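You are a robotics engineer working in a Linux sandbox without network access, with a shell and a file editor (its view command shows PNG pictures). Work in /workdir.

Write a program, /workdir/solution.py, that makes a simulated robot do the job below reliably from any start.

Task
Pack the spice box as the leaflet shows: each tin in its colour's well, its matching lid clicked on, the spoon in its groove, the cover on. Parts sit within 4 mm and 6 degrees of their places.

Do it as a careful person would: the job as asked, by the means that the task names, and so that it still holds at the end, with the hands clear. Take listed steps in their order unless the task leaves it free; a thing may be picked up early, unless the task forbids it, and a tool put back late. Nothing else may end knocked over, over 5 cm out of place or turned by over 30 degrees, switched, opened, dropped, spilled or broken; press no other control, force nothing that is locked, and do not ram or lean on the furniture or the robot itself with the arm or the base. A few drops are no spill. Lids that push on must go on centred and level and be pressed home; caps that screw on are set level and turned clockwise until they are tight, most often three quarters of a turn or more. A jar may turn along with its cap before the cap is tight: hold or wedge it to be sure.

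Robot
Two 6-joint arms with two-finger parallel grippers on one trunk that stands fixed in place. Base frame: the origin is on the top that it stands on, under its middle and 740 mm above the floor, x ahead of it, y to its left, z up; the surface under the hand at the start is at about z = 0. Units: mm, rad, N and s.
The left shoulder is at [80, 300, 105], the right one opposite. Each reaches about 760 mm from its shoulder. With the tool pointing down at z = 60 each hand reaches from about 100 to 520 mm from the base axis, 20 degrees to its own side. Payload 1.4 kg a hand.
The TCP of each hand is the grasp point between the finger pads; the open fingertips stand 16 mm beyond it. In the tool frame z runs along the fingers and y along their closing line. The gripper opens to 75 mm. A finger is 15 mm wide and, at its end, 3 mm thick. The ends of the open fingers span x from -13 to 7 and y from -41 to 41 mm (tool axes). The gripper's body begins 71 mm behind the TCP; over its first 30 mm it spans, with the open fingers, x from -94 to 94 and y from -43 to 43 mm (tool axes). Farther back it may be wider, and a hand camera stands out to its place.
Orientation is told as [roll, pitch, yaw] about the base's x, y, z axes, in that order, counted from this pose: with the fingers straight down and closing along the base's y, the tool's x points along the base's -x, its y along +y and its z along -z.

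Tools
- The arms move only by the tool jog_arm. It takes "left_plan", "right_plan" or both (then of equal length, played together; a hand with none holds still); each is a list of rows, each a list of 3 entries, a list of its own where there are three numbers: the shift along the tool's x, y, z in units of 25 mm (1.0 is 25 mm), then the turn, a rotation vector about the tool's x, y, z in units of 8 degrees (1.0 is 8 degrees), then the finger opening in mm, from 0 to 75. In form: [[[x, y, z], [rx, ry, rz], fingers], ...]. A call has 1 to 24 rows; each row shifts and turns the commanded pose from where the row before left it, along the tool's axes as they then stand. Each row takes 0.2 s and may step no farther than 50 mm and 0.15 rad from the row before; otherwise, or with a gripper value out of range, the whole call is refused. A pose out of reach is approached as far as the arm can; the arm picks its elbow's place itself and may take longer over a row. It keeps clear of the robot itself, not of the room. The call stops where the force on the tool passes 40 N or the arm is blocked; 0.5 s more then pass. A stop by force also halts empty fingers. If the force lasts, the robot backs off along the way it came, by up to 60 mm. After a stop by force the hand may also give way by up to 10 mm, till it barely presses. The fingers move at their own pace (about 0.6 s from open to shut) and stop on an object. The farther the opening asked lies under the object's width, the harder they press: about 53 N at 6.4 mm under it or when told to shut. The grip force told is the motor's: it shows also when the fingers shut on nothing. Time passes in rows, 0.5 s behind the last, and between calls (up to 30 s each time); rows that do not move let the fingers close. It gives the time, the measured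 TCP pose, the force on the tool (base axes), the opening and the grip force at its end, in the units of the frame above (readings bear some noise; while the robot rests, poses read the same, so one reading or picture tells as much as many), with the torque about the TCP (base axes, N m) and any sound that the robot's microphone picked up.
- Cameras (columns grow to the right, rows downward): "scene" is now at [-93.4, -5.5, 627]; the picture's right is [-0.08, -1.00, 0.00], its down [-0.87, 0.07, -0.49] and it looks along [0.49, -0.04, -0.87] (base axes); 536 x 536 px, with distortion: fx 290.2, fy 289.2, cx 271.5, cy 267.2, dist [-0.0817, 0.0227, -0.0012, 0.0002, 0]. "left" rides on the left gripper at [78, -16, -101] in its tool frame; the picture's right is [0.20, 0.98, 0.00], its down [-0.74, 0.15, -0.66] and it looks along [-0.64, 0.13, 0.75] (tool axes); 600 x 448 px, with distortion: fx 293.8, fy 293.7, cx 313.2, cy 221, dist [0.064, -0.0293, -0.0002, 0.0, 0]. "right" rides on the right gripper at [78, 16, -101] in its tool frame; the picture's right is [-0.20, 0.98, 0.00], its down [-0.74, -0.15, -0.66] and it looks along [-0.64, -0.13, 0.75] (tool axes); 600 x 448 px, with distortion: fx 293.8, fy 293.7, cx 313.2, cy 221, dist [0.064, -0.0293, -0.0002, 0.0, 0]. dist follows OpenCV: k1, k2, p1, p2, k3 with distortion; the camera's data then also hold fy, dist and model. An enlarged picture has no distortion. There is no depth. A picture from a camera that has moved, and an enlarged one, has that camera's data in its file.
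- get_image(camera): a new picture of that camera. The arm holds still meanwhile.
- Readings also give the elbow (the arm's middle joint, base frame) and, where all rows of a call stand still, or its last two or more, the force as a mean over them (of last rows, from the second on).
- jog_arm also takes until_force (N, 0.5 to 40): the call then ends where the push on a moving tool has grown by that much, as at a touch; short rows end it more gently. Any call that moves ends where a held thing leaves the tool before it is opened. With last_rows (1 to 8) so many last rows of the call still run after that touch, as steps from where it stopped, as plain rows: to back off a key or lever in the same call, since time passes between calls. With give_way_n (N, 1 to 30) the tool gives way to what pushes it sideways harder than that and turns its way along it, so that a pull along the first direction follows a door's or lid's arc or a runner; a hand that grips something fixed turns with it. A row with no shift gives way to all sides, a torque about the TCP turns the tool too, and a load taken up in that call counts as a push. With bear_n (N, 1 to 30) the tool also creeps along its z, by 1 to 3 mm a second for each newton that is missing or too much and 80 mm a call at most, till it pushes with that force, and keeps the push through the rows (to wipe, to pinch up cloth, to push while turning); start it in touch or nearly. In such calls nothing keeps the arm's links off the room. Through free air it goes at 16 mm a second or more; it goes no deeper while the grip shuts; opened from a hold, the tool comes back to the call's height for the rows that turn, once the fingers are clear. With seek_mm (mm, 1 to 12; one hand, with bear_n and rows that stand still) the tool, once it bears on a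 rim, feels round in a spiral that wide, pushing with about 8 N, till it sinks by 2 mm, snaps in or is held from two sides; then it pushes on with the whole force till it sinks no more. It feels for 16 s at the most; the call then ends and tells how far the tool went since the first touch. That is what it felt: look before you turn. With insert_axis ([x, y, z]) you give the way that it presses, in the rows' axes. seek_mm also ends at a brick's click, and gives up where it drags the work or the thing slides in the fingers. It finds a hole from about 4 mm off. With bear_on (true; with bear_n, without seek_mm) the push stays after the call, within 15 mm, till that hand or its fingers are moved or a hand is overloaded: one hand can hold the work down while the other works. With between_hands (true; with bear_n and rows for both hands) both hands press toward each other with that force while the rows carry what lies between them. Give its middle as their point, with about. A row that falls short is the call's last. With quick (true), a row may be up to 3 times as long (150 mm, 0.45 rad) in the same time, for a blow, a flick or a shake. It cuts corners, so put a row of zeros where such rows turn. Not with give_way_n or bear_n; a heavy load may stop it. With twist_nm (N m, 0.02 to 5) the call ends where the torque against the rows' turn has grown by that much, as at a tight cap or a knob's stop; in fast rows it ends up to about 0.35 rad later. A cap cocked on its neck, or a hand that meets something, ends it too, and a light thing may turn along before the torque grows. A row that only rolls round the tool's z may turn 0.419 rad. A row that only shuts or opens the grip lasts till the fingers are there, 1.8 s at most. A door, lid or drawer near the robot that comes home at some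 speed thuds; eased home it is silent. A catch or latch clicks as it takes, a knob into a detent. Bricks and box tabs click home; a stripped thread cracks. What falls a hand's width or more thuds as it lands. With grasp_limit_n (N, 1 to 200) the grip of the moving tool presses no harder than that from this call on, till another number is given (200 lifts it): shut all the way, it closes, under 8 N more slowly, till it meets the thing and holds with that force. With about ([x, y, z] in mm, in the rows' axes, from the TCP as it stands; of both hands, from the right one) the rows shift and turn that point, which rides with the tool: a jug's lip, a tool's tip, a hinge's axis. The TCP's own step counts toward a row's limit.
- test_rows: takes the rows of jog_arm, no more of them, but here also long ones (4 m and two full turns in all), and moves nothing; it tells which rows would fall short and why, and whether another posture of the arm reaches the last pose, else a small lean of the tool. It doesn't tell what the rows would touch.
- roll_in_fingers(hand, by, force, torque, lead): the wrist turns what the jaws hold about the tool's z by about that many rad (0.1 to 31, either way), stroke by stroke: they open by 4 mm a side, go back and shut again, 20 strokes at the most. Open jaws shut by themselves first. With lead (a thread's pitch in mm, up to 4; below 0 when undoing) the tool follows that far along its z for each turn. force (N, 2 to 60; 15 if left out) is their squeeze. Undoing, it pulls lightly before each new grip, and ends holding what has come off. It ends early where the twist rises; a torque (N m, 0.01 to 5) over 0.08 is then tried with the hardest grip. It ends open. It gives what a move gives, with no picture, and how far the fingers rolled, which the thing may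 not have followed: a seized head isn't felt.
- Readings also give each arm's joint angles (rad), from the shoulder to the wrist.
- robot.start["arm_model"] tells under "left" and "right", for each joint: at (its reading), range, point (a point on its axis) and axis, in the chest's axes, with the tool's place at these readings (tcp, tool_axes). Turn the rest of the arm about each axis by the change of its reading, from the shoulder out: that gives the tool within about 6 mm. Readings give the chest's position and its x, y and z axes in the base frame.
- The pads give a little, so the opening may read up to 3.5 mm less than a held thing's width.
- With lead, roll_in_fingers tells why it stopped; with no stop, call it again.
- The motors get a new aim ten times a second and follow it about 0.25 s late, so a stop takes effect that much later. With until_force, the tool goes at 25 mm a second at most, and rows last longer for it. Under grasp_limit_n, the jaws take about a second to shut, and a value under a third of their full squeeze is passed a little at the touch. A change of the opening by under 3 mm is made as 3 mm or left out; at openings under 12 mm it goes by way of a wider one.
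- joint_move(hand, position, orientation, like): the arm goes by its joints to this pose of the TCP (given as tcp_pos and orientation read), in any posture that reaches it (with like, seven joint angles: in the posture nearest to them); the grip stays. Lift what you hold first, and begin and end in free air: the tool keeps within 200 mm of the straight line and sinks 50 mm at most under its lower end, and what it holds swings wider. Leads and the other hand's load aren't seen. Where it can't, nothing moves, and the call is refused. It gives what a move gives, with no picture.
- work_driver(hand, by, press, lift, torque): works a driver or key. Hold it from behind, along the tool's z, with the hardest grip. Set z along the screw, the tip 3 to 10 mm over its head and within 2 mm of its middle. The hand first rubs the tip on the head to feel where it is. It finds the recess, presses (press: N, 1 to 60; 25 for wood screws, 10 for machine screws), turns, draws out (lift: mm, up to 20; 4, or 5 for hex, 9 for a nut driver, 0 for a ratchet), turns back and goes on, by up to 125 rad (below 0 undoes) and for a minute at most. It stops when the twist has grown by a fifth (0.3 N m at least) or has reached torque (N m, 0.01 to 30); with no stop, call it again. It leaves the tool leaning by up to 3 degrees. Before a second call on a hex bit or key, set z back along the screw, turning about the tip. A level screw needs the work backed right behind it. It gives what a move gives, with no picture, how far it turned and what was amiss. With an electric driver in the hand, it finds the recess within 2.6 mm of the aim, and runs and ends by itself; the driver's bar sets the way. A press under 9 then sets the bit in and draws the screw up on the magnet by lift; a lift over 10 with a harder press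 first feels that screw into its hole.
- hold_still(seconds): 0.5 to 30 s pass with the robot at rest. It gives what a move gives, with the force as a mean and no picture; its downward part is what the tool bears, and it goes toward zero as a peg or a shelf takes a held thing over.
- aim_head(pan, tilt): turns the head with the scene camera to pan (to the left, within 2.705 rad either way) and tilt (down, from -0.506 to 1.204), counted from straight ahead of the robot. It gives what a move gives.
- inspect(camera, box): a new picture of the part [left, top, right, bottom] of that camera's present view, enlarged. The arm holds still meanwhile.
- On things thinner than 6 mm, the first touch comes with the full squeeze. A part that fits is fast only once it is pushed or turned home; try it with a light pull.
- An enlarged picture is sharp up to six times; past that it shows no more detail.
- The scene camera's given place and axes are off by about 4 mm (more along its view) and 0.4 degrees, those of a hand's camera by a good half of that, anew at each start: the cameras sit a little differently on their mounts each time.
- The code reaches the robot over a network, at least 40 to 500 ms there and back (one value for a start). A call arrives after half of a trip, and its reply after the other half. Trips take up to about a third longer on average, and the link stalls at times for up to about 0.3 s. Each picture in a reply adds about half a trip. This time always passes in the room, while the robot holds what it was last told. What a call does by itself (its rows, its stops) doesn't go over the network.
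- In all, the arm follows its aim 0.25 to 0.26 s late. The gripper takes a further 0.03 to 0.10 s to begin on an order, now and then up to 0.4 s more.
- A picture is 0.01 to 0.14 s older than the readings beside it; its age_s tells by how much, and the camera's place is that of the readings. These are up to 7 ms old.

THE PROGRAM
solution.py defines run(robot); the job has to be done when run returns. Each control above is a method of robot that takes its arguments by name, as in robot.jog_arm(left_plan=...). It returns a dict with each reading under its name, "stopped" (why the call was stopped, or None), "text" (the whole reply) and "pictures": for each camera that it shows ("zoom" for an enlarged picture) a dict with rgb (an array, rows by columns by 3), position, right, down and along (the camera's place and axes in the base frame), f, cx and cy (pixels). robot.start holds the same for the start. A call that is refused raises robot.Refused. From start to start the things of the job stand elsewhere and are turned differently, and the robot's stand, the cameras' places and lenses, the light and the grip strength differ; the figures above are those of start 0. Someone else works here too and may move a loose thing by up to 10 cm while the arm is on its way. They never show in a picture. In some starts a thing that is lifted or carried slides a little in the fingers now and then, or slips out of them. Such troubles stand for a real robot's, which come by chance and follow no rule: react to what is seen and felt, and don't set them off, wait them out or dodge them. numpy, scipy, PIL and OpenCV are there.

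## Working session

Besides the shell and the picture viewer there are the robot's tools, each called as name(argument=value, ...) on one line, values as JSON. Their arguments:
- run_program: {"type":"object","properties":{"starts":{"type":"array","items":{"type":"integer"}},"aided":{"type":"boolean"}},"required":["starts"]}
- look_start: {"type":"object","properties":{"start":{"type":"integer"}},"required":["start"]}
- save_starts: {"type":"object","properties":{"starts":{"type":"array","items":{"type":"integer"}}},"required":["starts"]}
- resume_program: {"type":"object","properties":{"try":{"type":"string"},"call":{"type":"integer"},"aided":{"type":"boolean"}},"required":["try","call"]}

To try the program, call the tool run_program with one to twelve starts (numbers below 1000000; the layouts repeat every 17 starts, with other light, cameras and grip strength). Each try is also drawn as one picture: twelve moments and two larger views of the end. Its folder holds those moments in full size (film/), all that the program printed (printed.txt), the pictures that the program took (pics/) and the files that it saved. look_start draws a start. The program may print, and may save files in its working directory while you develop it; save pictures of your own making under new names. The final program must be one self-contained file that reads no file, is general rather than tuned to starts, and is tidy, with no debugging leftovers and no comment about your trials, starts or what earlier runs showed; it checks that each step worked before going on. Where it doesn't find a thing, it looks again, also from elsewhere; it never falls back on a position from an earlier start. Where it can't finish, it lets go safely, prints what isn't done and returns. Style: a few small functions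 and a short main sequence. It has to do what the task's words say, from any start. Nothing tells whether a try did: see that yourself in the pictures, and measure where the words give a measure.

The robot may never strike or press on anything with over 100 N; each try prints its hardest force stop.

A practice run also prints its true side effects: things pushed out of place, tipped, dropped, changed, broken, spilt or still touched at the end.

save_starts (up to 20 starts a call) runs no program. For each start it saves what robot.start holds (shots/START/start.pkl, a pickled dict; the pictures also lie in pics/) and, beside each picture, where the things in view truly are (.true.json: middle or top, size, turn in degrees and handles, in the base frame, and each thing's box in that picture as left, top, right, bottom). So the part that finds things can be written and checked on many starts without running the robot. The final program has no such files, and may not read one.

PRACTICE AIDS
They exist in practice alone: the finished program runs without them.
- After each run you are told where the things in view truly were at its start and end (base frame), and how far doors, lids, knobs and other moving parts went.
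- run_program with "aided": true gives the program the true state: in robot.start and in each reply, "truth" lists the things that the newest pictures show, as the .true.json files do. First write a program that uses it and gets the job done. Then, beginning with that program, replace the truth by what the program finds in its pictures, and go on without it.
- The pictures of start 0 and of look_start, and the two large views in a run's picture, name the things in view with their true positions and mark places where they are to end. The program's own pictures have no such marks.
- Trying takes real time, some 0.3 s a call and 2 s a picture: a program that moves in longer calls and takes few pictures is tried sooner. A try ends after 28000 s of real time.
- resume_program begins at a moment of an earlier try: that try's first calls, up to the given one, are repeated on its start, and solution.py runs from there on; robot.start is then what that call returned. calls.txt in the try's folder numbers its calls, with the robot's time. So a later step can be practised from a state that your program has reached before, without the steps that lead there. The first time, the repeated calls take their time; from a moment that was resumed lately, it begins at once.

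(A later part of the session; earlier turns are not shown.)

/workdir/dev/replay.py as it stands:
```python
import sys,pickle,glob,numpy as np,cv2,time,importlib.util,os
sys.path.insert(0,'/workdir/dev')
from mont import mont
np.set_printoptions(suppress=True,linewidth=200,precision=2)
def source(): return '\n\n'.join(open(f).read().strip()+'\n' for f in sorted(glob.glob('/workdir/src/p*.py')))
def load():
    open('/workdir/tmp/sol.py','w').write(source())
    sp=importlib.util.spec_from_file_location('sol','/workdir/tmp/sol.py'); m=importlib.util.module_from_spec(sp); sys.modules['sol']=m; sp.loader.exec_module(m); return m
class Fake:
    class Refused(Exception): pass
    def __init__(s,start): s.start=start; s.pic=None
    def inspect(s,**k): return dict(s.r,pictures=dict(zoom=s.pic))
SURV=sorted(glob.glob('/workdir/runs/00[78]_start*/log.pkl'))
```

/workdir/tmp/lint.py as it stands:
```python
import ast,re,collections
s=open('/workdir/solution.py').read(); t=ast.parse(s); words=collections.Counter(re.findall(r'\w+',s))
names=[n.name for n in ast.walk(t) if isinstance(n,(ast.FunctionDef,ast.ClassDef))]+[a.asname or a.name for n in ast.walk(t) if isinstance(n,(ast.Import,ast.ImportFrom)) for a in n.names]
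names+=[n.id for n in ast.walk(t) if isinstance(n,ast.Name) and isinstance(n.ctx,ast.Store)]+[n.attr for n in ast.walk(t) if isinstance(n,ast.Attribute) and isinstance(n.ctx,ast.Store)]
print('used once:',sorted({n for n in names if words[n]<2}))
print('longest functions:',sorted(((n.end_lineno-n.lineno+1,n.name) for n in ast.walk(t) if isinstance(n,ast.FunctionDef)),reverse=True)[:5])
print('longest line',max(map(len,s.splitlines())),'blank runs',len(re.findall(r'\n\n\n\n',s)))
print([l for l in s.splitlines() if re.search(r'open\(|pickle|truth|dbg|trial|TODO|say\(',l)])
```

View /workdir/tmp/a.png

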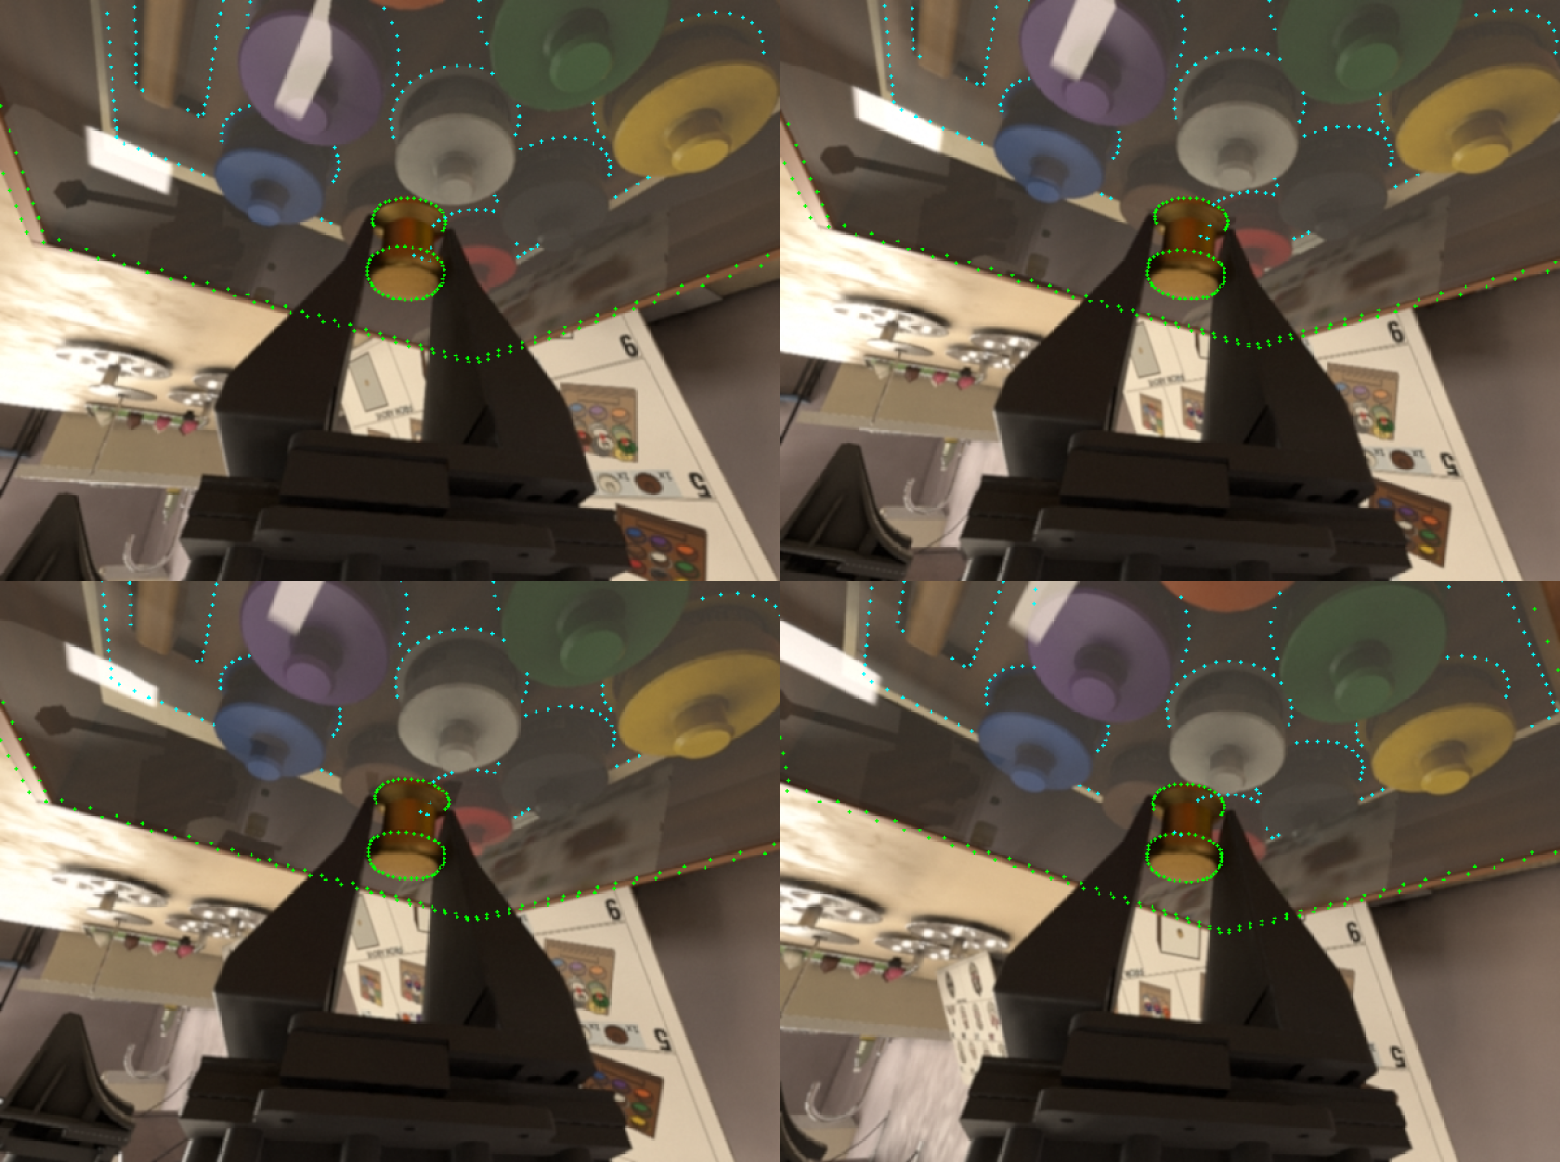

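```bash
cd /workdir && cmp solution.py tmp/final_v11.py && echo same; wc -l solution.py; ls; ls runs 2>/dev/null | tail; cat dev/frontrow.py | head -40; cat dev/ends.py | head -30
```

```text
same
1357 solution.py
__pycache__
dev
pics
runs
shots
solution.py
src
src_v1
src_v10
src_v11
src_v2
src_v3
src_v4
src_v5
src_v6a
src_v6b
src_v6c
src_v7
src_v8
src_v8a
src_v9
start0
tmp
048_start169
049_start169
050_start171
050_start172
050_start173
050_start174
050_start175
050_start176
050_start177
050_start178
# frontrow.py RUN: the last picture in which the front row's lids show uncovered
import sys; sys.path.insert(0,'/workdir/dev')
from replay import *
ims=[]
for d in sorted(glob.glob('/workdir/runs/'+sys.argv[1]+'*')):
    fs=sorted(glob.glob(d+'/pics/*_zoom.png'),key=lambda f:int(os.path.basename(f).split('_')[0]))
    for f in fs[::-1]:
        b=cv2.imread(f); h=cv2.cvtColor(b,cv2.COLOR_BGR2HSV)
        purple=((h[...,0]>122)&(h[...,0]<150)&(h[...,1]>105)&(h[...,2]>35)).mean()
        if purple>.012: break
    im=cv2.resize(b,(600,448))[...,::-1].copy(); cv2.putText(im,d[-3:]+' '+os.path.basename(f)[:-9],(4,28),0,.9,(255,255,0),2); ims.append(im)
mont(ims,'/workdir/tmp/a.png',4,.75)
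# ends.py RUNGLOB : the program's last picture of the box before the cover + the last picture
import sys; sys.path.insert(0,'/workdir/dev')
from replay import *
ims=[]
for d in sorted(glob.glob('/workdir/runs/'+sys.argv[1]+'*')):
    f=sorted(glob.glob(d+'/pics/*_zoom.png'),key=lambda f:int(os.path.basename(f).split('_')[0]))[-1]
    im=cv2.imread(f)[...,::-1].copy(); cv2.putText(im,d[-3:],(4,24),0,.9,(255,255,255),2); ims.append(im)
mont(ims,'/workdir/tmp/a.png',4,.6)
```

```bash
cd /workdir && python dev/frontrow.py 050 && cp tmp/a.png tmp/fr050.png && python dev/ends.py 050 && cp tmp/a.png tmp/ends050.png
```

```text
(no output)
```

View /workdir/tmp/fr050.png

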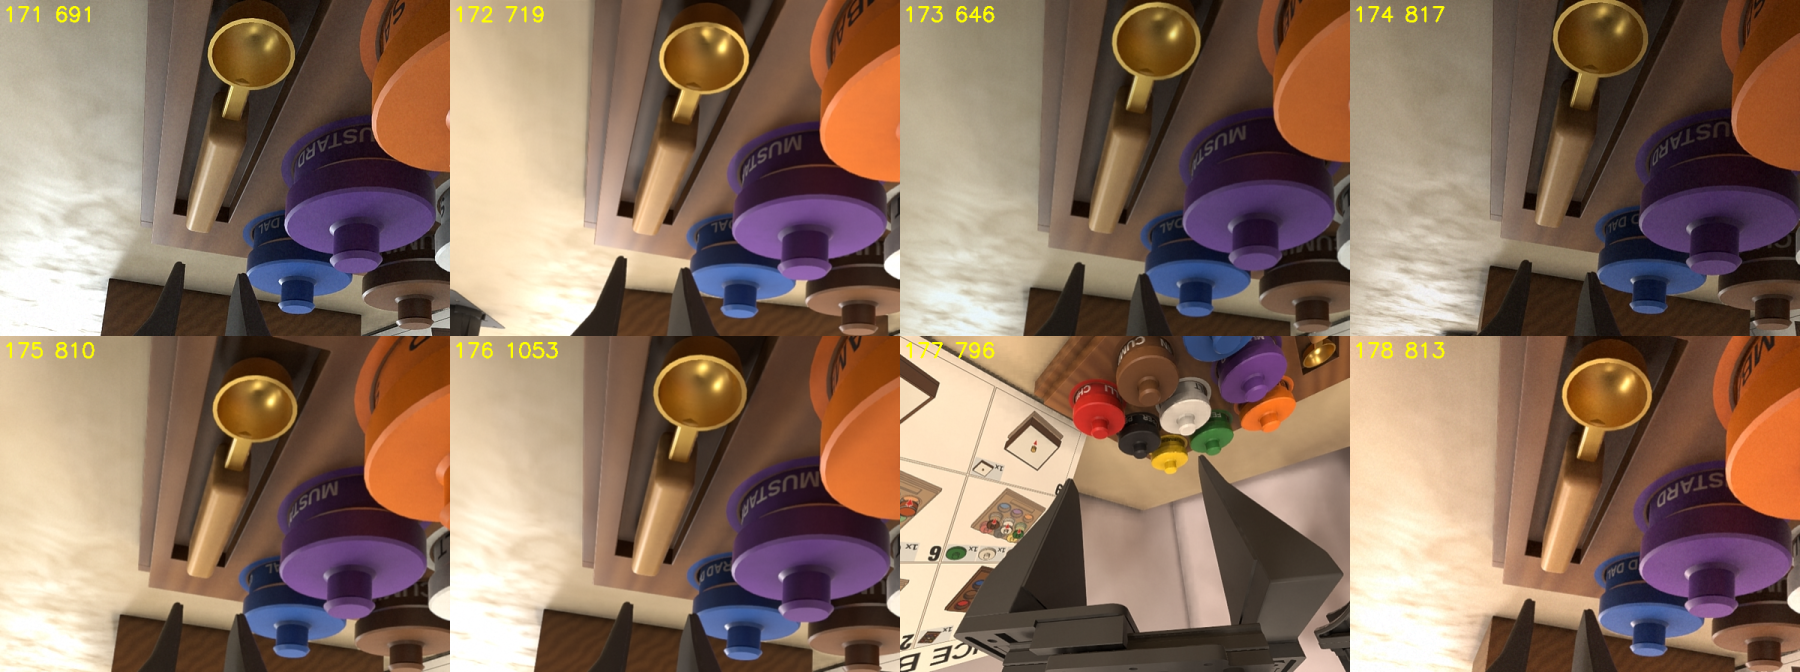

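View /workdir/tmp/ends050.png

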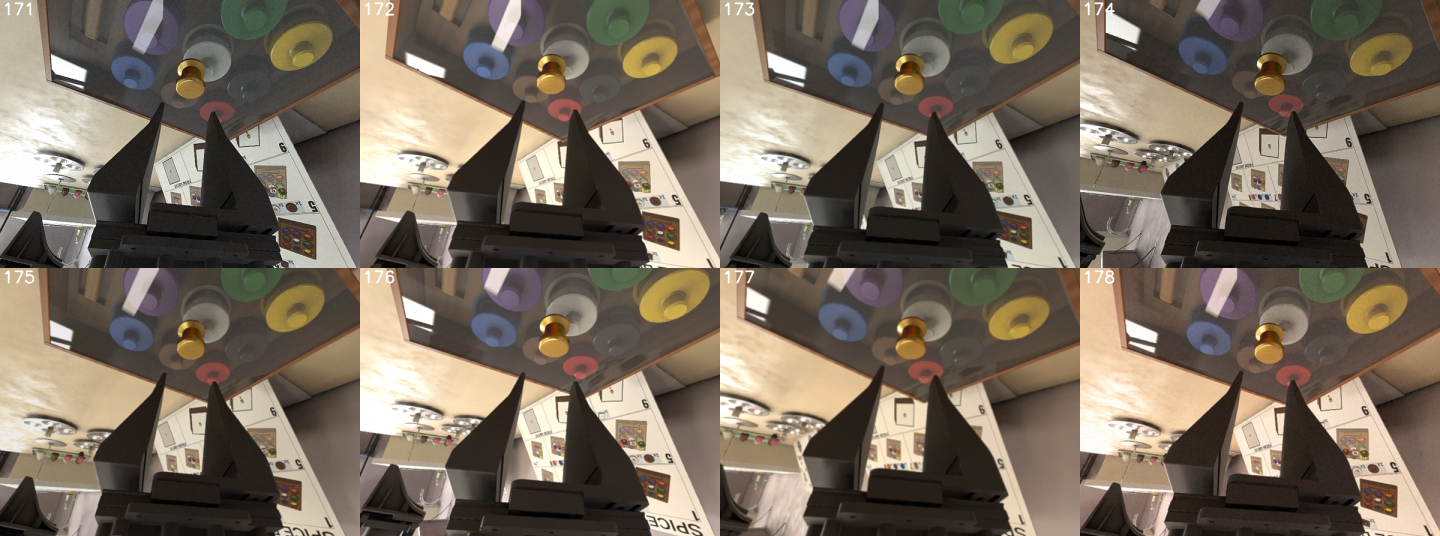

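run_program(starts=[179,180,181,182,183,184,185,186])

```text
start 179: the program ran to its end; ended at 900 s after 657 calls; force stops 0; side effects: none; picture: runs/052_start179/film.png
truly, at the start (base frame, mm): spice box middle [402.0, 110.0, 14.0], turned -96.0 degrees; yellow turmeric tin middle [350.0, 286.0, 20.0], turned -91.0 degrees; black pepper tin middle [341.0, -416.0, 20.0], turned -92.0 degrees; red chilli tin middle [445.0, 371.0, 20.0], turned -90.0 degrees; green fennel tin middle [235.0, 289.0, 20.0], turned -101.0 degrees; white salt tin middle [435.0, -397.0, 20.0], turned -87.0 degrees; brown cumin tin middle [350.0, 351.0, 20.0], turned -73.0 degrees; orange sambar tin middle [214.0, -276.0, 20.0], turned -72.0 degrees; purple mustard tin middle [427.0, 294.0, 20.0], turned -92.0 degrees; blue dal tin middle [221.0, 366.0, 20.0], turned -74.0 degrees; spice spoon middle [599.0, 173.0, 10.0], turned -70.0 degrees; spice box cover middle [396.0, -221.0, 40.0], turned -83.0 degrees; yellow tin lid middle [197.0, 179.0, 12.0], turned -4.0 degrees; black tin lid middle [508.0, -50.0, 12.0], turned -7.0 degrees; red tin lid middle [504.0, 275.0, 12.0], turned 1.0 degrees; green tin lid middle [105.0, -74.0, 12.0], turned 13.0 degrees
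truly, at the end (base frame, mm): spice box middle [402.0, 110.0, 14.0], turned -96.0 degrees; yellow turmeric tin middle [484.0, 162.0, 28.0], turned -155.0 degrees; black pepper tin middle [479.0, 102.0, 28.0], turned -2.0 degrees; red chilli tin middle [473.0, 43.0, 28.0], turned -138.0 degrees; white salt tin middle [419.0, 108.0, 28.0], turned 50.0 degrees; brown cumin tin middle [412.0, 48.0, 28.0], turned -120.0 degrees; purple mustard tin middle [359.0, 114.0, 28.0], turned -136.0 degrees; blue dal tin middle [353.0, 54.0, 28.0], turned -155.0 degrees; spice spoon middle [309.0, 119.0, 30.0], turned -95.0 degrees; spice box cover middle [401.0, 110.0, 56.0], turned -96.0 degrees; yellow tin lid middle [484.0, 162.0, 53.0], turned 15.0 degrees; black tin lid middle [479.0, 102.0, 53.0], turned 13.0 degrees; red tin lid middle [473.0, 43.0, 53.0], turned -20.0 degrees; green tin lid middle [424.0, 168.0, 53.0], turned 99.0 degrees; white tin lid middle [419.0, 108.0, 53.0], turned -35.0 degrees; brown tin lid middle [412.0, 48.0, 53.0], turned 99.0 degrees
The spice box is packed.

start 180: the program ran to its end; ended at 965 s after 722 calls; force stops 0; side effects: none; picture: runs/052_start180/film.png
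truly, at the start (base frame, mm): spice box middle [389.0, 120.0, 14.0], turned -91.0 degrees; yellow turmeric tin middle [338.0, 270.0, 20.0], turned -96.0 degrees; black pepper tin middle [368.0, -400.0, 20.0], turned -91.0 degrees; red chilli tin middle [421.0, 399.0, 20.0], turned -92.0 degrees; green fennel tin middle [247.0, 267.0, 20.0], turned -84.0 degrees; white salt tin middle [433.0, -400.0, 20.0], turned -88.0 degrees; brown cumin tin middle [350.0, 347.0, 20.0], turned -94.0 degrees; orange sambar tin middle [200.0, -270.0, 20.0], turned -117.0 degrees; purple mustard tin middle [414.0, 290.0, 20.0], turned -91.0 degrees; blue dal tin middle [266.0, 400.0, 20.0], turned -52.0 degrees; spice spoon middle [570.0, 160.0, 10.0], turned -87.0 degrees; spice box cover middle [397.0, -238.0, 40.0], turned -92.0 degrees; yellow tin lid middle [213.0, 196.0, 12.0], turned -5.0 degrees; black tin lid middle [457.0, -61.0, 12.0], turned -13.0 degrees; red tin lid middle [484.0, 280.0, 12.0], turned -2.0 degrees; green tin lid middle [144.0, -137.0, 12.0], turned 7.0 degrees
truly, at the end (base frame, mm): spice box middle [389.0, 120.0, 14.0], turned -91.0 degrees; yellow turmeric tin middle [467.0, 179.0, 28.0], turned -141.0 degrees; black pepper tin middle [466.0, 119.0, 28.0], turned -9.0 degrees; red chilli tin middle [465.0, 58.0, 28.0], turned -145.0 degrees; white salt tin middle [406.0, 119.0, 28.0], turned 14.0 degrees; brown cumin tin middle [404.0, 59.0, 28.0], turned -132.0 degrees; orange sambar tin middle [348.0, 181.0, 28.0], turned 34.0 degrees; purple mustard tin middle [346.0, 121.0, 28.0], turned -116.0 degrees; blue dal tin middle [345.0, 62.0, 28.0], turned -121.0 degrees; spice spoon middle [297.0, 123.0, 30.0], turned -91.0 degrees; spice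 box cover middle [390.0, 121.0, 56.0], turned -91.0 degrees; yellow tin lid middle [467.0, 179.0, 53.0], turned -5.0 degrees; black tin lid middle [466.0, 119.0, 53.0], turned 2.0 degrees; red tin lid middle [465.0, 58.0, 53.0], turned -25.0 degrees; green tin lid middle [407.0, 180.0, 53.0], turned 69.0 degrees; white tin lid middle [406.0, 119.0, 53.0], turned -38.0 degrees
Setback: the cover is not in the fingers.
The spice box is packed.

start 181: the program ran to its end; ended at 953 s after 657 calls; force stops 0; side effects: none; picture: runs/052_start181/film.png
truly, at the start (base frame, mm): spice box middle [389.0, 104.0, 14.0], turned -90.0 degrees; yellow turmeric tin middle [357.0, 271.0, 20.0], turned -77.0 degrees; black pepper tin middle [339.0, -404.0, 20.0], turned -96.0 degrees; red chilli tin middle [432.0, 363.0, 20.0], turned -113.0 degrees; green fennel tin middle [234.0, 276.0, 20.0], turned -67.0 degrees; white salt tin middle [404.0, -397.0, 20.0], turned -87.0 degrees; brown cumin tin middle [341.0, 383.0, 20.0], turned -100.0 degrees; orange sambar tin middle [159.0, -267.0, 20.0], turned -119.0 degrees; purple mustard tin middle [424.0, 259.0, 20.0], turned -101.0 degrees; blue dal tin middle [259.0, 378.0, 20.0], turned -78.0 degrees; spice spoon middle [593.0, 173.0, 10.0], turned -104.0 degrees; spice box cover middle [408.0, -248.0, 40.0], turned -91.0 degrees; yellow tin lid middle [217.0, 177.0, 12.0], turned 0.0 degrees; black tin lid middle [454.0, -53.0, 12.0], turned -26.0 degrees; red tin lid middle [504.0, 267.0, 12.0], turned -5.0 degrees; green tin lid middle [121.0, -66.0, 12.0], turned -23.0 degrees
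truly, at the end (base frame, mm): spice box middle [390.0, 104.0, 14.0], turned -90.0 degrees; yellow turmeric tin middle [466.0, 164.0, 28.0], turned -122.0 degrees; black pepper tin middle [466.0, 104.0, 28.0], turned -26.0 degrees; red chilli tin middle [467.0, 44.0, 28.0], turned -157.0 degrees; green fennel tin middle [407.0, 163.0, 28.0], turned -95.0 degrees; white salt tin middle [407.0, 104.0, 28.0], turned 88.0 degrees; brown cumin tin middle [407.0, 43.0, 28.0], turned -135.0 degrees; purple mustard tin middle [347.0, 103.0, 28.0], turned -130.0 degrees; blue dal tin middle [347.0, 44.0, 28.0], turned -136.0 degrees; spice spoon middle [297.0, 105.0, 30.0], turned -90.0 degrees; spice box cover middle [390.0, 103.0, 56.0], turned -90.0 degrees; yellow tin lid middle [466.0, 164.0, 53.0], turned 10.0 degrees; black tin lid middle [466.0, 104.0, 53.0], turned -10.0 degrees; red tin lid middle [467.0, 44.0, 53.0], turned -35.0 degrees; green tin lid middle [407.0, 163.0, 53.0], turned 49.0 degrees; white tin lid middle [407.0, 104.0, 53.0], turned -32.0 degrees
The spice box is packed.

start 182: the program ran to its end; ended at 922 s after 745 calls; force stops 0; side effects: none; picture: runs/052_start182/film.png
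truly, at the start (base frame, mm): spice box middle [400.0, 118.0, 14.0], turned -87.0 degrees; yellow turmeric tin middle [354.0, 271.0, 20.0], turned -79.0 degrees; black pepper tin middle [337.0, -421.0, 20.0], turned -95.0 degrees; red chilli tin middle [428.0, 389.0, 20.0], turned -86.0 degrees; green fennel tin middle [232.0, 254.0, 20.0], turned -102.0 degrees; white salt tin middle [440.0, -386.0, 20.0], turned -82.0 degrees; brown cumin tin middle [349.0, 394.0, 20.0], turned -95.0 degrees; orange sambar tin middle [175.0, -378.0, 20.0], turned -107.0 degrees; purple mustard tin middle [437.0, 281.0, 20.0], turned -109.0 degrees; blue dal tin middle [148.0, 251.0, 20.0], turned -75.0 degrees; spice spoon middle [601.0, 179.0, 10.0], turned -67.0 degrees; spice box cover middle [395.0, -229.0, 40.0], turned -94.0 degrees; yellow tin lid middle [191.0, 182.0, 12.0], turned 1.0 degrees; red tin lid middle [510.0, 283.0, 12.0], turned 9.0 degrees; white tin lid middle [510.0, 387.0, 12.0], turned -4.0 degrees; brown tin lid middle [507.0, -389.0, 12.0], turned 4.0 degrees
truly, at the end (base frame, mm): spice box middle [400.0, 118.0, 14.0], turned -87.0 degrees; yellow turmeric tin middle [474.0, 183.0, 28.0], turned -119.0 degrees; black pepper tin middle [477.0, 123.0, 28.0], turned -3.0 degrees; red chilli tin middle [479.0, 63.0, 28.0], turned -122.0 degrees; white salt tin middle [417.0, 119.0, 28.0], turned 5.0 degrees; brown cumin tin middle [420.0, 59.0, 28.0], turned -143.0 degrees; purple mustard tin middle [357.0, 116.0, 28.0], turned -138.0 degrees; blue dal tin middle [360.0, 56.0, 28.0], turned -99.0 degrees; spice spoon middle [307.0, 114.0, 30.0], turned -87.0 degrees; spice box cover middle [400.0, 118.0, 56.0], turned -88.0 degrees; yellow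 tin lid middle [474.0, 183.0, 53.0], turned 7.0 degrees; black tin lid middle [477.0, 123.0, 53.0], turned 52.0 degrees; red tin lid middle [479.0, 63.0, 53.0], turned -9.0 degrees; green tin lid middle [413.0, 179.0, 53.0], turned 62.0 degrees; white tin lid middle [417.0, 119.0, 53.0], turned -47.0 degrees; brown tin lid middle [420.0, 59.0, 53.0], turned 57.0 degrees
The spice box is packed.

start 183: the program ran to its end; ended at 1151 s after 746 calls; force stops 0; side effects: none; picture: runs/052_start183/film.png
truly, at the start (base frame, mm): spice box middle [410.0, 98.0, 14.0], turned -89.0 degrees; yellow turmeric tin middle [339.0, 255.0, 20.0], turned -84.0 degrees; black pepper tin middle [345.0, -397.0, 20.0], turned -89.0 degrees; red chilli tin middle [414.0, 335.0, 20.0], turned -88.0 degrees; green fennel tin middle [258.0, 255.0, 20.0], turned -86.0 degrees; white salt tin middle [438.0, -396.0, 20.0], turned -80.0 degrees; brown cumin tin middle [340.0, 398.0, 20.0], turned -86.0 degrees; orange sambar tin middle [214.0, -416.0, 20.0], turned -110.0 degrees; purple mustard tin middle [436.0, 257.0, 20.0], turned -102.0 degrees; blue dal tin middle [177.0, 338.0, 20.0], turned -76.0 degrees; spice spoon middle [608.0, 176.0, 10.0], turned -92.0 degrees; spice box cover middle [407.0, -237.0, 40.0], turned -94.0 degrees; yellow tin lid middle [236.0, 171.0, 12.0], turned -21.0 degrees; black tin lid middle [431.0, -81.0, 12.0], turned -7.0 degrees; red tin lid middle [515.0, 258.0, 12.0], turned 16.0 degrees; green tin lid middle [95.0, -118.0, 12.0], turned 36.0 degrees
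truly, at the end (base frame, mm): spice box middle [410.0, 98.0, 14.0], turned -89.0 degrees; yellow turmeric tin middle [485.0, 160.0, 28.0], turned -83.0 degrees; black pepper tin middle [487.0, 99.0, 28.0], turned -28.0 degrees; red chilli tin middle [488.0, 40.0, 28.0], turned -123.0 degrees; white salt tin middle [427.0, 98.0, 28.0], turned -74.0 degrees; brown cumin tin middle [428.0, 38.0, 28.0], turned -130.0 degrees; purple mustard tin middle [366.0, 96.0, 28.0], turned -133.0 degrees; blue dal tin middle [367.0, 38.0, 28.0], turned -70.0 degrees; spice spoon middle [319.0, 96.0, 30.0], turned -88.0 degrees; spice box cover middle [409.0, 97.0, 56.0], turned -89.0 degrees; yellow tin lid middle [485.0, 160.0, 53.0], turned 9.0 degrees; black tin lid middle [487.0, 99.0, 53.0], turned 12.0 degrees; red tin lid middle [488.0, 40.0, 53.0], turned -9.0 degrees; green tin lid middle [426.0, 158.0, 53.0], turned 115.0 degrees; white tin lid middle [427.0, 98.0, 53.0], turned -74.0 degrees; brown tin lid middle [428.0, 38.0, 53.0], turned 67.0 degrees
Setback: the yellow lid is not where it was.
Setback: the left arm was stopped on its way.
The spice box is packed.

start 184: the program ran to its end; ended at 930 s after 784 calls; force stops 0; side effects: none; picture: runs/052_start184/film.png
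truly, at the start (base frame, mm): spice box middle [404.0, 101.0, 14.0], turned -87.0 degrees; yellow turmeric tin middle [348.0, 274.0, 20.0], turned -101.0 degrees; black pepper tin middle [356.0, -398.0, 20.0], turned -85.0 degrees; red chilli tin middle [439.0, 375.0, 20.0], turned -85.0 degrees; green fennel tin middle [262.0, 265.0, 20.0], turned -89.0 degrees; white salt tin middle [426.0, -390.0, 20.0], turned -99.0 degrees; brown cumin tin middle [339.0, 359.0, 20.0], turned -82.0 degrees; orange sambar tin middle [260.0, -405.0, 20.0], turned -104.0 degrees; purple mustard tin middle [424.0, 290.0, 20.0], turned -94.0 degrees; blue dal tin middle [251.0, 352.0, 20.0], turned -58.0 degrees; spice box cover middle [401.0, -243.0, 40.0], turned -89.0 degrees; yellow tin lid middle [190.0, 204.0, 12.0], turned 5.0 degrees; black tin lid middle [452.0, -77.0, 12.0], turned -10.0 degrees; red tin lid middle [503.0, 279.0, 12.0], turned 10.0 degrees; green tin lid middle [172.0, -180.0, 12.0], turned -11.0 degrees; white tin lid middle [510.0, 357.0, 12.0], turned 3.0 degrees
truly, at the end (base frame, mm): spice box middle [404.0, 101.0, 14.0], turned -87.0 degrees; yellow turmeric tin middle [477.0, 166.0, 28.0], turned -145.0 degrees; black pepper tin middle [481.0, 105.0, 28.0], turned 15.0 degrees; red chilli tin middle [484.0, 47.0, 28.0], turned -132.0 degrees; white salt tin middle [421.0, 102.0, 28.0], turned -88.0 degrees; brown cumin tin middle [423.0, 43.0, 28.0], turned -108.0 degrees; purple mustard tin middle [360.0, 98.0, 28.0], turned -141.0 degrees; blue dal tin middle [364.0, 40.0, 28.0], turned -109.0 degrees; spice spoon middle [311.0, 95.0, 30.0], turned -87.0 degrees; spice box cover middle [404.0, 102.0, 56.0], turned -86.0 degrees; yellow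 tin lid middle [477.0, 166.0, 53.0], turned 7.0 degrees; black tin lid middle [481.0, 105.0, 53.0], turned 9.0 degrees; red tin lid middle [484.0, 47.0, 53.0], turned -11.0 degrees; green tin lid middle [418.0, 163.0, 53.0], turned 51.0 degrees; white tin lid middle [421.0, 102.0, 53.0], turned -35.0 degrees; brown tin lid middle [423.0, 43.0, 53.0], turned 82.0 degrees
Setback: the black tin is not where it was.
Setback: the black tin is not where it was.
Setback: the purple tin is not in the fingers.
The spice box is packed.

start 185: the program ran to its end; ended at 1009 s after 756 calls; force stops 0; side effects: none; picture: runs/052_start185/film.png
truly, at the start (base frame, mm): spice box middle [393.0, 93.0, 14.0], turned -95.0 degrees; yellow turmeric tin middle [367.0, 268.0, 20.0], turned -86.0 degrees; black pepper tin middle [347.0, -381.0, 20.0], turned -55.0 degrees; red chilli tin middle [427.0, 390.0, 20.0], turned -115.0 degrees; green fennel tin middle [262.0, 279.0, 20.0], turned -102.0 degrees; white salt tin middle [442.0, -379.0, 20.0], turned -90.0 degrees; brown cumin tin middle [347.0, 377.0, 20.0], turned -77.0 degrees; orange sambar tin middle [226.0, -369.0, 20.0], turned -115.0 degrees; purple mustard tin middle [447.0, 259.0, 20.0], turned -86.0 degrees; blue dal tin middle [157.0, 239.0, 20.0], turned -83.0 degrees; spice spoon middle [609.0, 182.0, 10.0], turned -61.0 degrees; spice box cover middle [395.0, -219.0, 40.0], turned -88.0 degrees; yellow tin lid middle [195.0, 166.0, 12.0], turned 5.0 degrees; black tin lid middle [494.0, -63.0, 12.0], turned -6.0 degrees; red tin lid middle [525.0, 277.0, 12.0], turned 0.0 degrees; green tin lid middle [129.0, -101.0, 12.0], turned 38.0 degrees
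truly, at the end (base frame, mm): spice box middle [393.0, 93.0, 14.0], turned -95.0 degrees; yellow turmeric tin middle [474.0, 147.0, 28.0], turned -136.0 degrees; black pepper tin middle [470.0, 86.0, 28.0], turned 43.0 degrees; red chilli tin middle [465.0, 26.0, 28.0], turned -157.0 degrees; green fennel tin middle [415.0, 151.0, 28.0], turned -154.0 degrees; white salt tin middle [409.0, 92.0, 28.0], turned 70.0 degrees; brown cumin tin middle [405.0, 31.0, 28.0], turned -124.0 degrees; orange sambar tin middle [355.0, 155.0, 28.0], turned 4.0 degrees; purple mustard tin middle [350.0, 96.0, 28.0], turned -119.0 degrees; blue dal tin middle [345.0, 36.0, 28.0], turned -100.0 degrees; spice spoon middle [301.0, 101.0, 30.0], turned -95.0 degrees; spice box cover middle [394.0, 93.0, 56.0], turned -95.0 degrees; yellow tin lid middle [474.0, 147.0, 53.0], turned 28.0 degrees; black tin lid middle [470.0, 86.0, 53.0], turned 10.0 degrees; red tin lid middle [465.0, 26.0, 53.0], turned -25.0 degrees; green tin lid middle [415.0, 151.0, 53.0], turned 106.0 degrees
Setback: the black tin is not where it was.
Setback: the arm was stopped at the blue tin.
The spice box is packed.

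start 186: the program ran to its end; ended at 914 s after 717 calls; force stops 0; side effects: none; picture: runs/052_start186/film.png
truly, at the start (base frame, mm): spice box middle [404.0, 126.0, 14.0], turned -89.0 degrees; yellow turmeric tin middle [370.0, 286.0, 20.0], turned -86.0 degrees; black pepper tin middle [354.0, -402.0, 20.0], turned -90.0 degrees; red chilli tin middle [439.0, 357.0, 20.0], turned -91.0 degrees; green fennel tin middle [275.0, 287.0, 20.0], turned -102.0 degrees; white salt tin middle [433.0, -397.0, 20.0], turned -85.0 degrees; brown cumin tin middle [352.0, 396.0, 20.0], turned -83.0 degrees; orange sambar tin middle [285.0, -402.0, 20.0], turned -71.0 degrees; purple mustard tin middle [444.0, 290.0, 20.0], turned -92.0 degrees; blue dal tin middle [278.0, 385.0, 20.0], turned -90.0 degrees; spice box cover middle [390.0, -250.0, 40.0], turned -88.0 degrees; black tin lid middle [450.0, -57.0, 12.0], turned 14.0 degrees; red tin lid middle [511.0, 281.0, 12.0], turned -6.0 degrees; white tin lid middle [520.0, 350.0, 12.0], turned 2.0 degrees; brown tin lid middle [624.0, -398.0, 12.0], turned 19.0 degrees; orange tin lid middle [677.0, 314.0, 12.0], turned 0.0 degrees
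truly, at the end (base frame, mm): spice box middle [405.0, 126.0, 14.0], turned -89.0 degrees; yellow turmeric tin middle [479.0, 188.0, 28.0], turned -136.0 degrees; black pepper tin middle [482.0, 127.0, 28.0], turned -107.0 degrees; red chilli tin middle [482.0, 68.0, 28.0], turned -120.0 degrees; green fennel tin middle [421.0, 186.0, 28.0], turned -100.0 degrees; white salt tin middle [422.0, 126.0, 28.0], turned 43.0 degrees; brown cumin tin middle [423.0, 66.0, 28.0], turned -132.0 degrees; purple mustard tin middle [361.0, 124.0, 28.0], turned -125.0 degrees; blue dal tin middle [363.0, 66.0, 28.0], turned -131.0 degrees; spice spoon middle [313.0, 124.0, 30.0], turned -89.0 degrees; spice box cover middle [405.0, 126.0, 56.0], turned -89.0 degrees; yellow tin lid middle [479.0, 188.0, 53.0], turned 50.0 degrees; black tin lid middle [482.0, 127.0, 53.0], turned 32.0 degrees; red tin lid middle [482.0, 68.0, 53.0], turned -24.0 degrees; green tin lid middle [421.0, 186.0, 53.0], turned 58.0 degrees; white tin lid middle [422.0, 126.0, 53.0], turned -28.0 degrees
Setback: the white tin is not where it was.
The spice box is packed.
```

```bash
cd /workdir && ls runs/052_start179 && cat > tmp/meas052.py <<'E'
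import numpy as np
D={
179:((402,110,-96),dict(y=(484,162),k=(479,102),r=(473,43),g=(424,168),w=(419,108),b=(412,48),p=(359,114),u=(353,54)),(309,119,-95),(401,110,-96)),
180:((389,120,-91),dict(y=(467,179),k=(466,119),r=(465,58),g=(407,180),w=(406,119),b=(404,59),o=(348,181),p=(346,121),u=(345,62)),(297,123,-91),(390,121,-91)),
181:((390,104,-90),dict(y=(466,164),k=(466,104),r=(467,44),g=(407,163),w=(407,104),b=(407,43),p=(347,103),u=(347,44)),(297,105,-90),(390,103,-90)),
182:((400,118,-87),dict(y=(474,183),k=(477,123),r=(479,63),g=(413,179),w=(417,119),b=(420,59),p=(357,116),u=(360,56)),(307,114,-87),(400,118,-88)),
183:((410,98,-89),dict(y=(485,160),k=(487,99),r=(488,40),g=(426,158),w=(427,98),b=(428,38),p=(366,96),u=(367,38)),(319,96,-88),(409,97,-89)),
184:((404,101,-87),dict(y=(477,166),k=(481,105),r=(484,47),g=(418,163),w=(421,102),b=(423,43),p=(360,98),u=(364,40)),(311,95,-87),(404,102,-86)),
185:((393,93,-95),dict(y=(474,147),k=(470,86),r=(465,26),g=(415,151),w=(409,92),b=(405,31),o=(355,155),p=(350,96),u=(345,36)),(301,101,-95),(394,93,-95)),
186:((405,126,-89),dict(y=(479,188),k=(482,127),r=(482,68),g=(421,186),w=(422,126),b=(423,66),p=(361,124),u=(363,66)),(313,124,-89),(405,126,-89))}
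W=dict(y=(77,60),k=(77,0),r=(77,-60),g=(17,60),w=(17,0),b=(17,-60),o=(-43,60),p=(-43,0),u=(-43,-60))
for s,(b,t,sp,c) in D.items():
    a=np.radians(b[2]+90);R=np.array([[np.cos(a),-np.sin(a)],[np.sin(a),np.cos(a)]]);B=np.array(b[:2])
    e=max(np.linalg.norm(B+R@W[k]-v) for k,v in t.items())
    print(s,'tin max %.1f'%e,'spoon %.1f mm %d deg'%(np.linalg.norm(B+R@(-92,0)-sp[:2]),sp[2]-b[2]),'cover %.1f mm %d deg'%(np.linalg.norm(B-c[:2]),c[2]-b[2]))
E
python tmp/meas052.py; python dev/frontrow.py 052 && cp tmp/a.png tmp/fr052.png && python dev/ends.py 052 && cp tmp/a.png tmp/ends052.png
for d in runs/050_start* runs/052_start*; do echo -n "$d clicks: "; grep -ci "click" $d/calls.txt | tr '\n' ' '; echo -n " thud: "; grep -ci "thud" $d/calls.txt; done; head -3 runs/052_start179/calls.txt | cut -c1-300
```

```text
calls.txt
film
film.png
pics
printed.txt
solution.py
179 tin max 1.2 spoon 1.6 mm 1 deg cover 1.0 mm 0 deg
180 tin max 1.2 spoon 1.4 mm 0 deg cover 1.4 mm 0 deg
181 tin max 1.0 spoon 1.4 mm 0 deg cover 1.0 mm 0 deg
182 tin max 1.4 spoon 1.4 mm 0 deg cover 0.0 mm -1 deg
183 tin max 1.6 spoon 1.1 mm 1 deg cover 1.4 mm 0 deg
184 tin max 1.9 spoon 1.6 mm 0 deg cover 1.0 mm 1 deg
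185 tin max 1.6 spoon 0.4 mm 0 deg cover 1.0 mm 0 deg
186 tin max 2.1 spoon 0.4 mm 0 deg cover 0.0 mm 0 deg
runs/050_start171 clicks: 0  thud: 0
runs/050_start172 clicks: 0  thud: 0
runs/050_start173 clicks: 0  thud: 0
runs/050_start174 clicks: 0  thud: 0
runs/050_start175 clicks: 0  thud: 0
runs/050_start176 clicks: 0  thud: 0
runs/050_start177 clicks: 0  thud: 0
runs/050_start178 clicks: 0  thud: 0
runs/052_start179 clicks: 0  thud: 0
runs/052_start180 clicks: 0  thud: 0
runs/052_start181 clicks: 0  thud: 0
runs/052_start182 clicks: 0  thud: 0
runs/052_start183 clicks: 0  thud: 0
runs/052_start184 clicks: 0  thud: 0
runs/052_start185 clicks: 0  thud: 0
runs/052_start186 clicks: 0  thud: 0
1 1.1 s jog_arm
2 2.3 s jog_arm
3 6.3 s jog_arm
```

View /workdir/tmp/fr052.png

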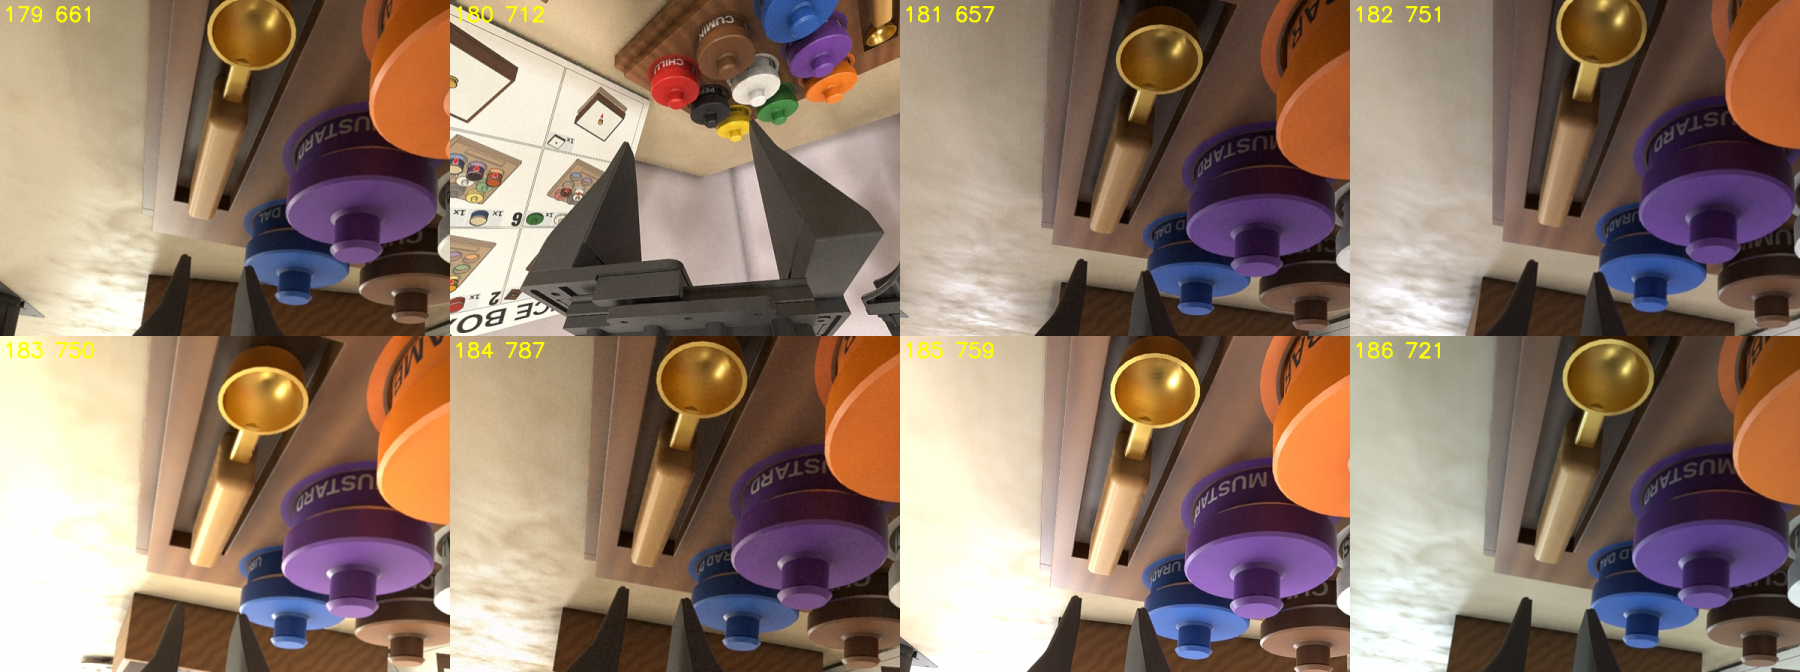

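View /workdir/tmp/ends052.png

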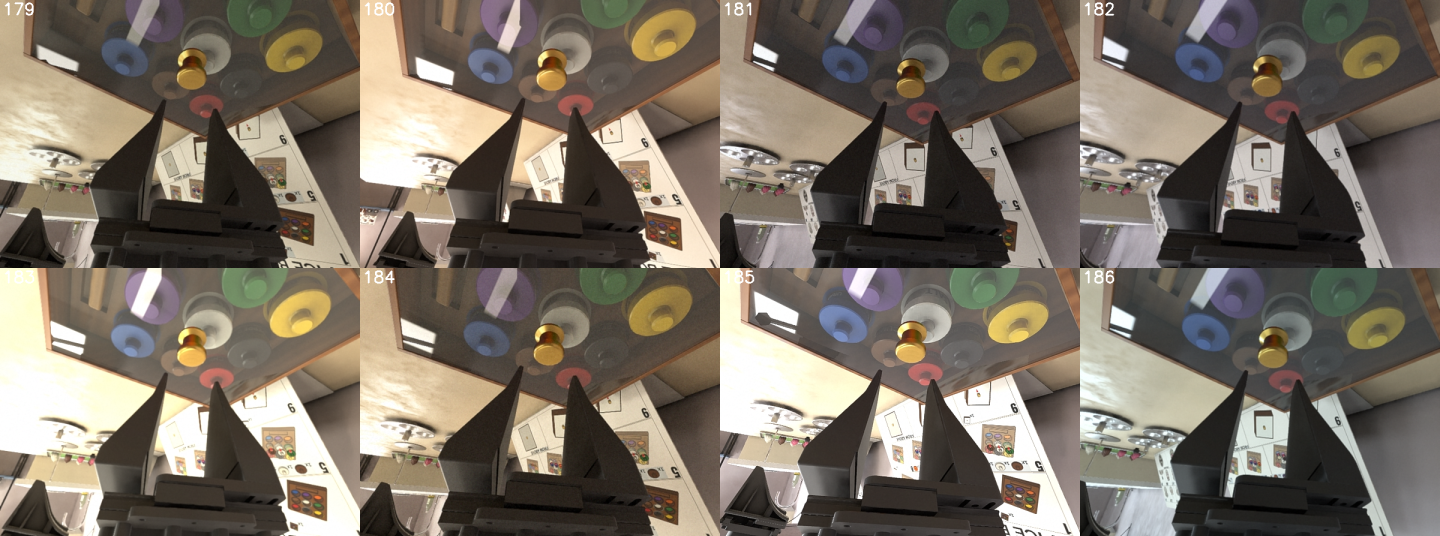

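```bash
cd /workdir && cmp solution.py runs/052_start186/solution.py && cmp solution.py runs/050_start171/solution.py && echo "file identical to the one tried"; python tmp/lint.py; grep -nE "open\(|truth|pickle|imwrite|imread|np\.load|np\.save|start [0-9]|TODO|debug" solution.py; grep -n "print(" solution.py; grep -n "not in the fingers\|stopped on its way\|was stopped at" solution.py; cat dev/pics.py | head -20; for s in 180 183 184 185; do echo == $s; cat runs/052_start$s/printed.txt; done
```

```text
file identical to the one tried
used once: ['run']
longest functions: [(35, 'fit'), (25, 'spot_anywhere'), (22, 'calibrate'), (20, 'spot'), (19, 'pick')]
longest line 150 blank runs 0
[]
1341:            print(f"Setback: {trouble}.")
1354:        print(f"Giving up: {trouble}.")
1357:    print("Not packed: " + ", ".join(missing) if missing else "The spice box is packed.")
984:            raise Trouble(f"the {arm.side} arm was stopped on its way")
1177:            lost.lose("is not in the fingers")
1215:                raise Trouble(f"the arm was stopped at the {thing.name}")
# pics.py RUNDIR ids... : montage of given picture numbers;  pics.py RUNDIR pre [k]: the k pictures before each tour and the 5 after it
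import sys,json; sys.path.insert(0,'/workdir/dev')
from replay import *
def files(d): return sorted(glob.glob(d+'/pics/*_zoom.png'),key=lambda f:int(os.path.basename(f).split('_')[0]))
def tours(fs):
    P=np.array([json.load(open(f[:-3]+'json'))['position'] for f in fs])
    return [i for i in range(len(fs)-1) if np.linalg.norm(P[i]-P[0])<40 and np.linalg.norm(P[i+1]-P[1])<40]
if __name__=='__main__':
    d=glob.glob('/workdir/runs/'+sys.argv[1]+'*')[0]; fs=files(d); cols=None
    if sys.argv[2]=='pre':
        sel=[]; cols=9
        for i in tours(fs)[1:]: sel+=fs[i-3:i]+[fs[i+3]]+(fs[i+21:i+26]+fs[:5])[:5]
    else: sel=[f for a in sys.argv[2:] for f in fs if int(os.path.basename(f).split('_')[0])==int(a)]
    ims=[]
    for f in sel:
        im=cv2.resize(cv2.imread(f)[...,::-1].copy(),(600,448)); cv2.putText(im,os.path.basename(f)[:-9],(4,40),0,1.4,(255,255,0),3); ims.append(im)
    n=len(ims); mont(ims,'/workdir/tmp/a.png',cols or min(n,3),.33 if cols else .8)
== 180
Setback: the cover is not in the fingers.
The spice box is packed.
== 183
Setback: the yellow lid is not where it was.
Setback: the left arm was stopped on its way.
The spice box is packed.
== 184
Setback: the black tin is not where it was.
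Setback: the black tin is not where it was.
Setback: the purple tin is not in the fingers.
The spice box is packed.
== 185
Setback: the black tin is not where it was.
Setback: the arm was stopped at the blue tin.
The spice box is packed.
```

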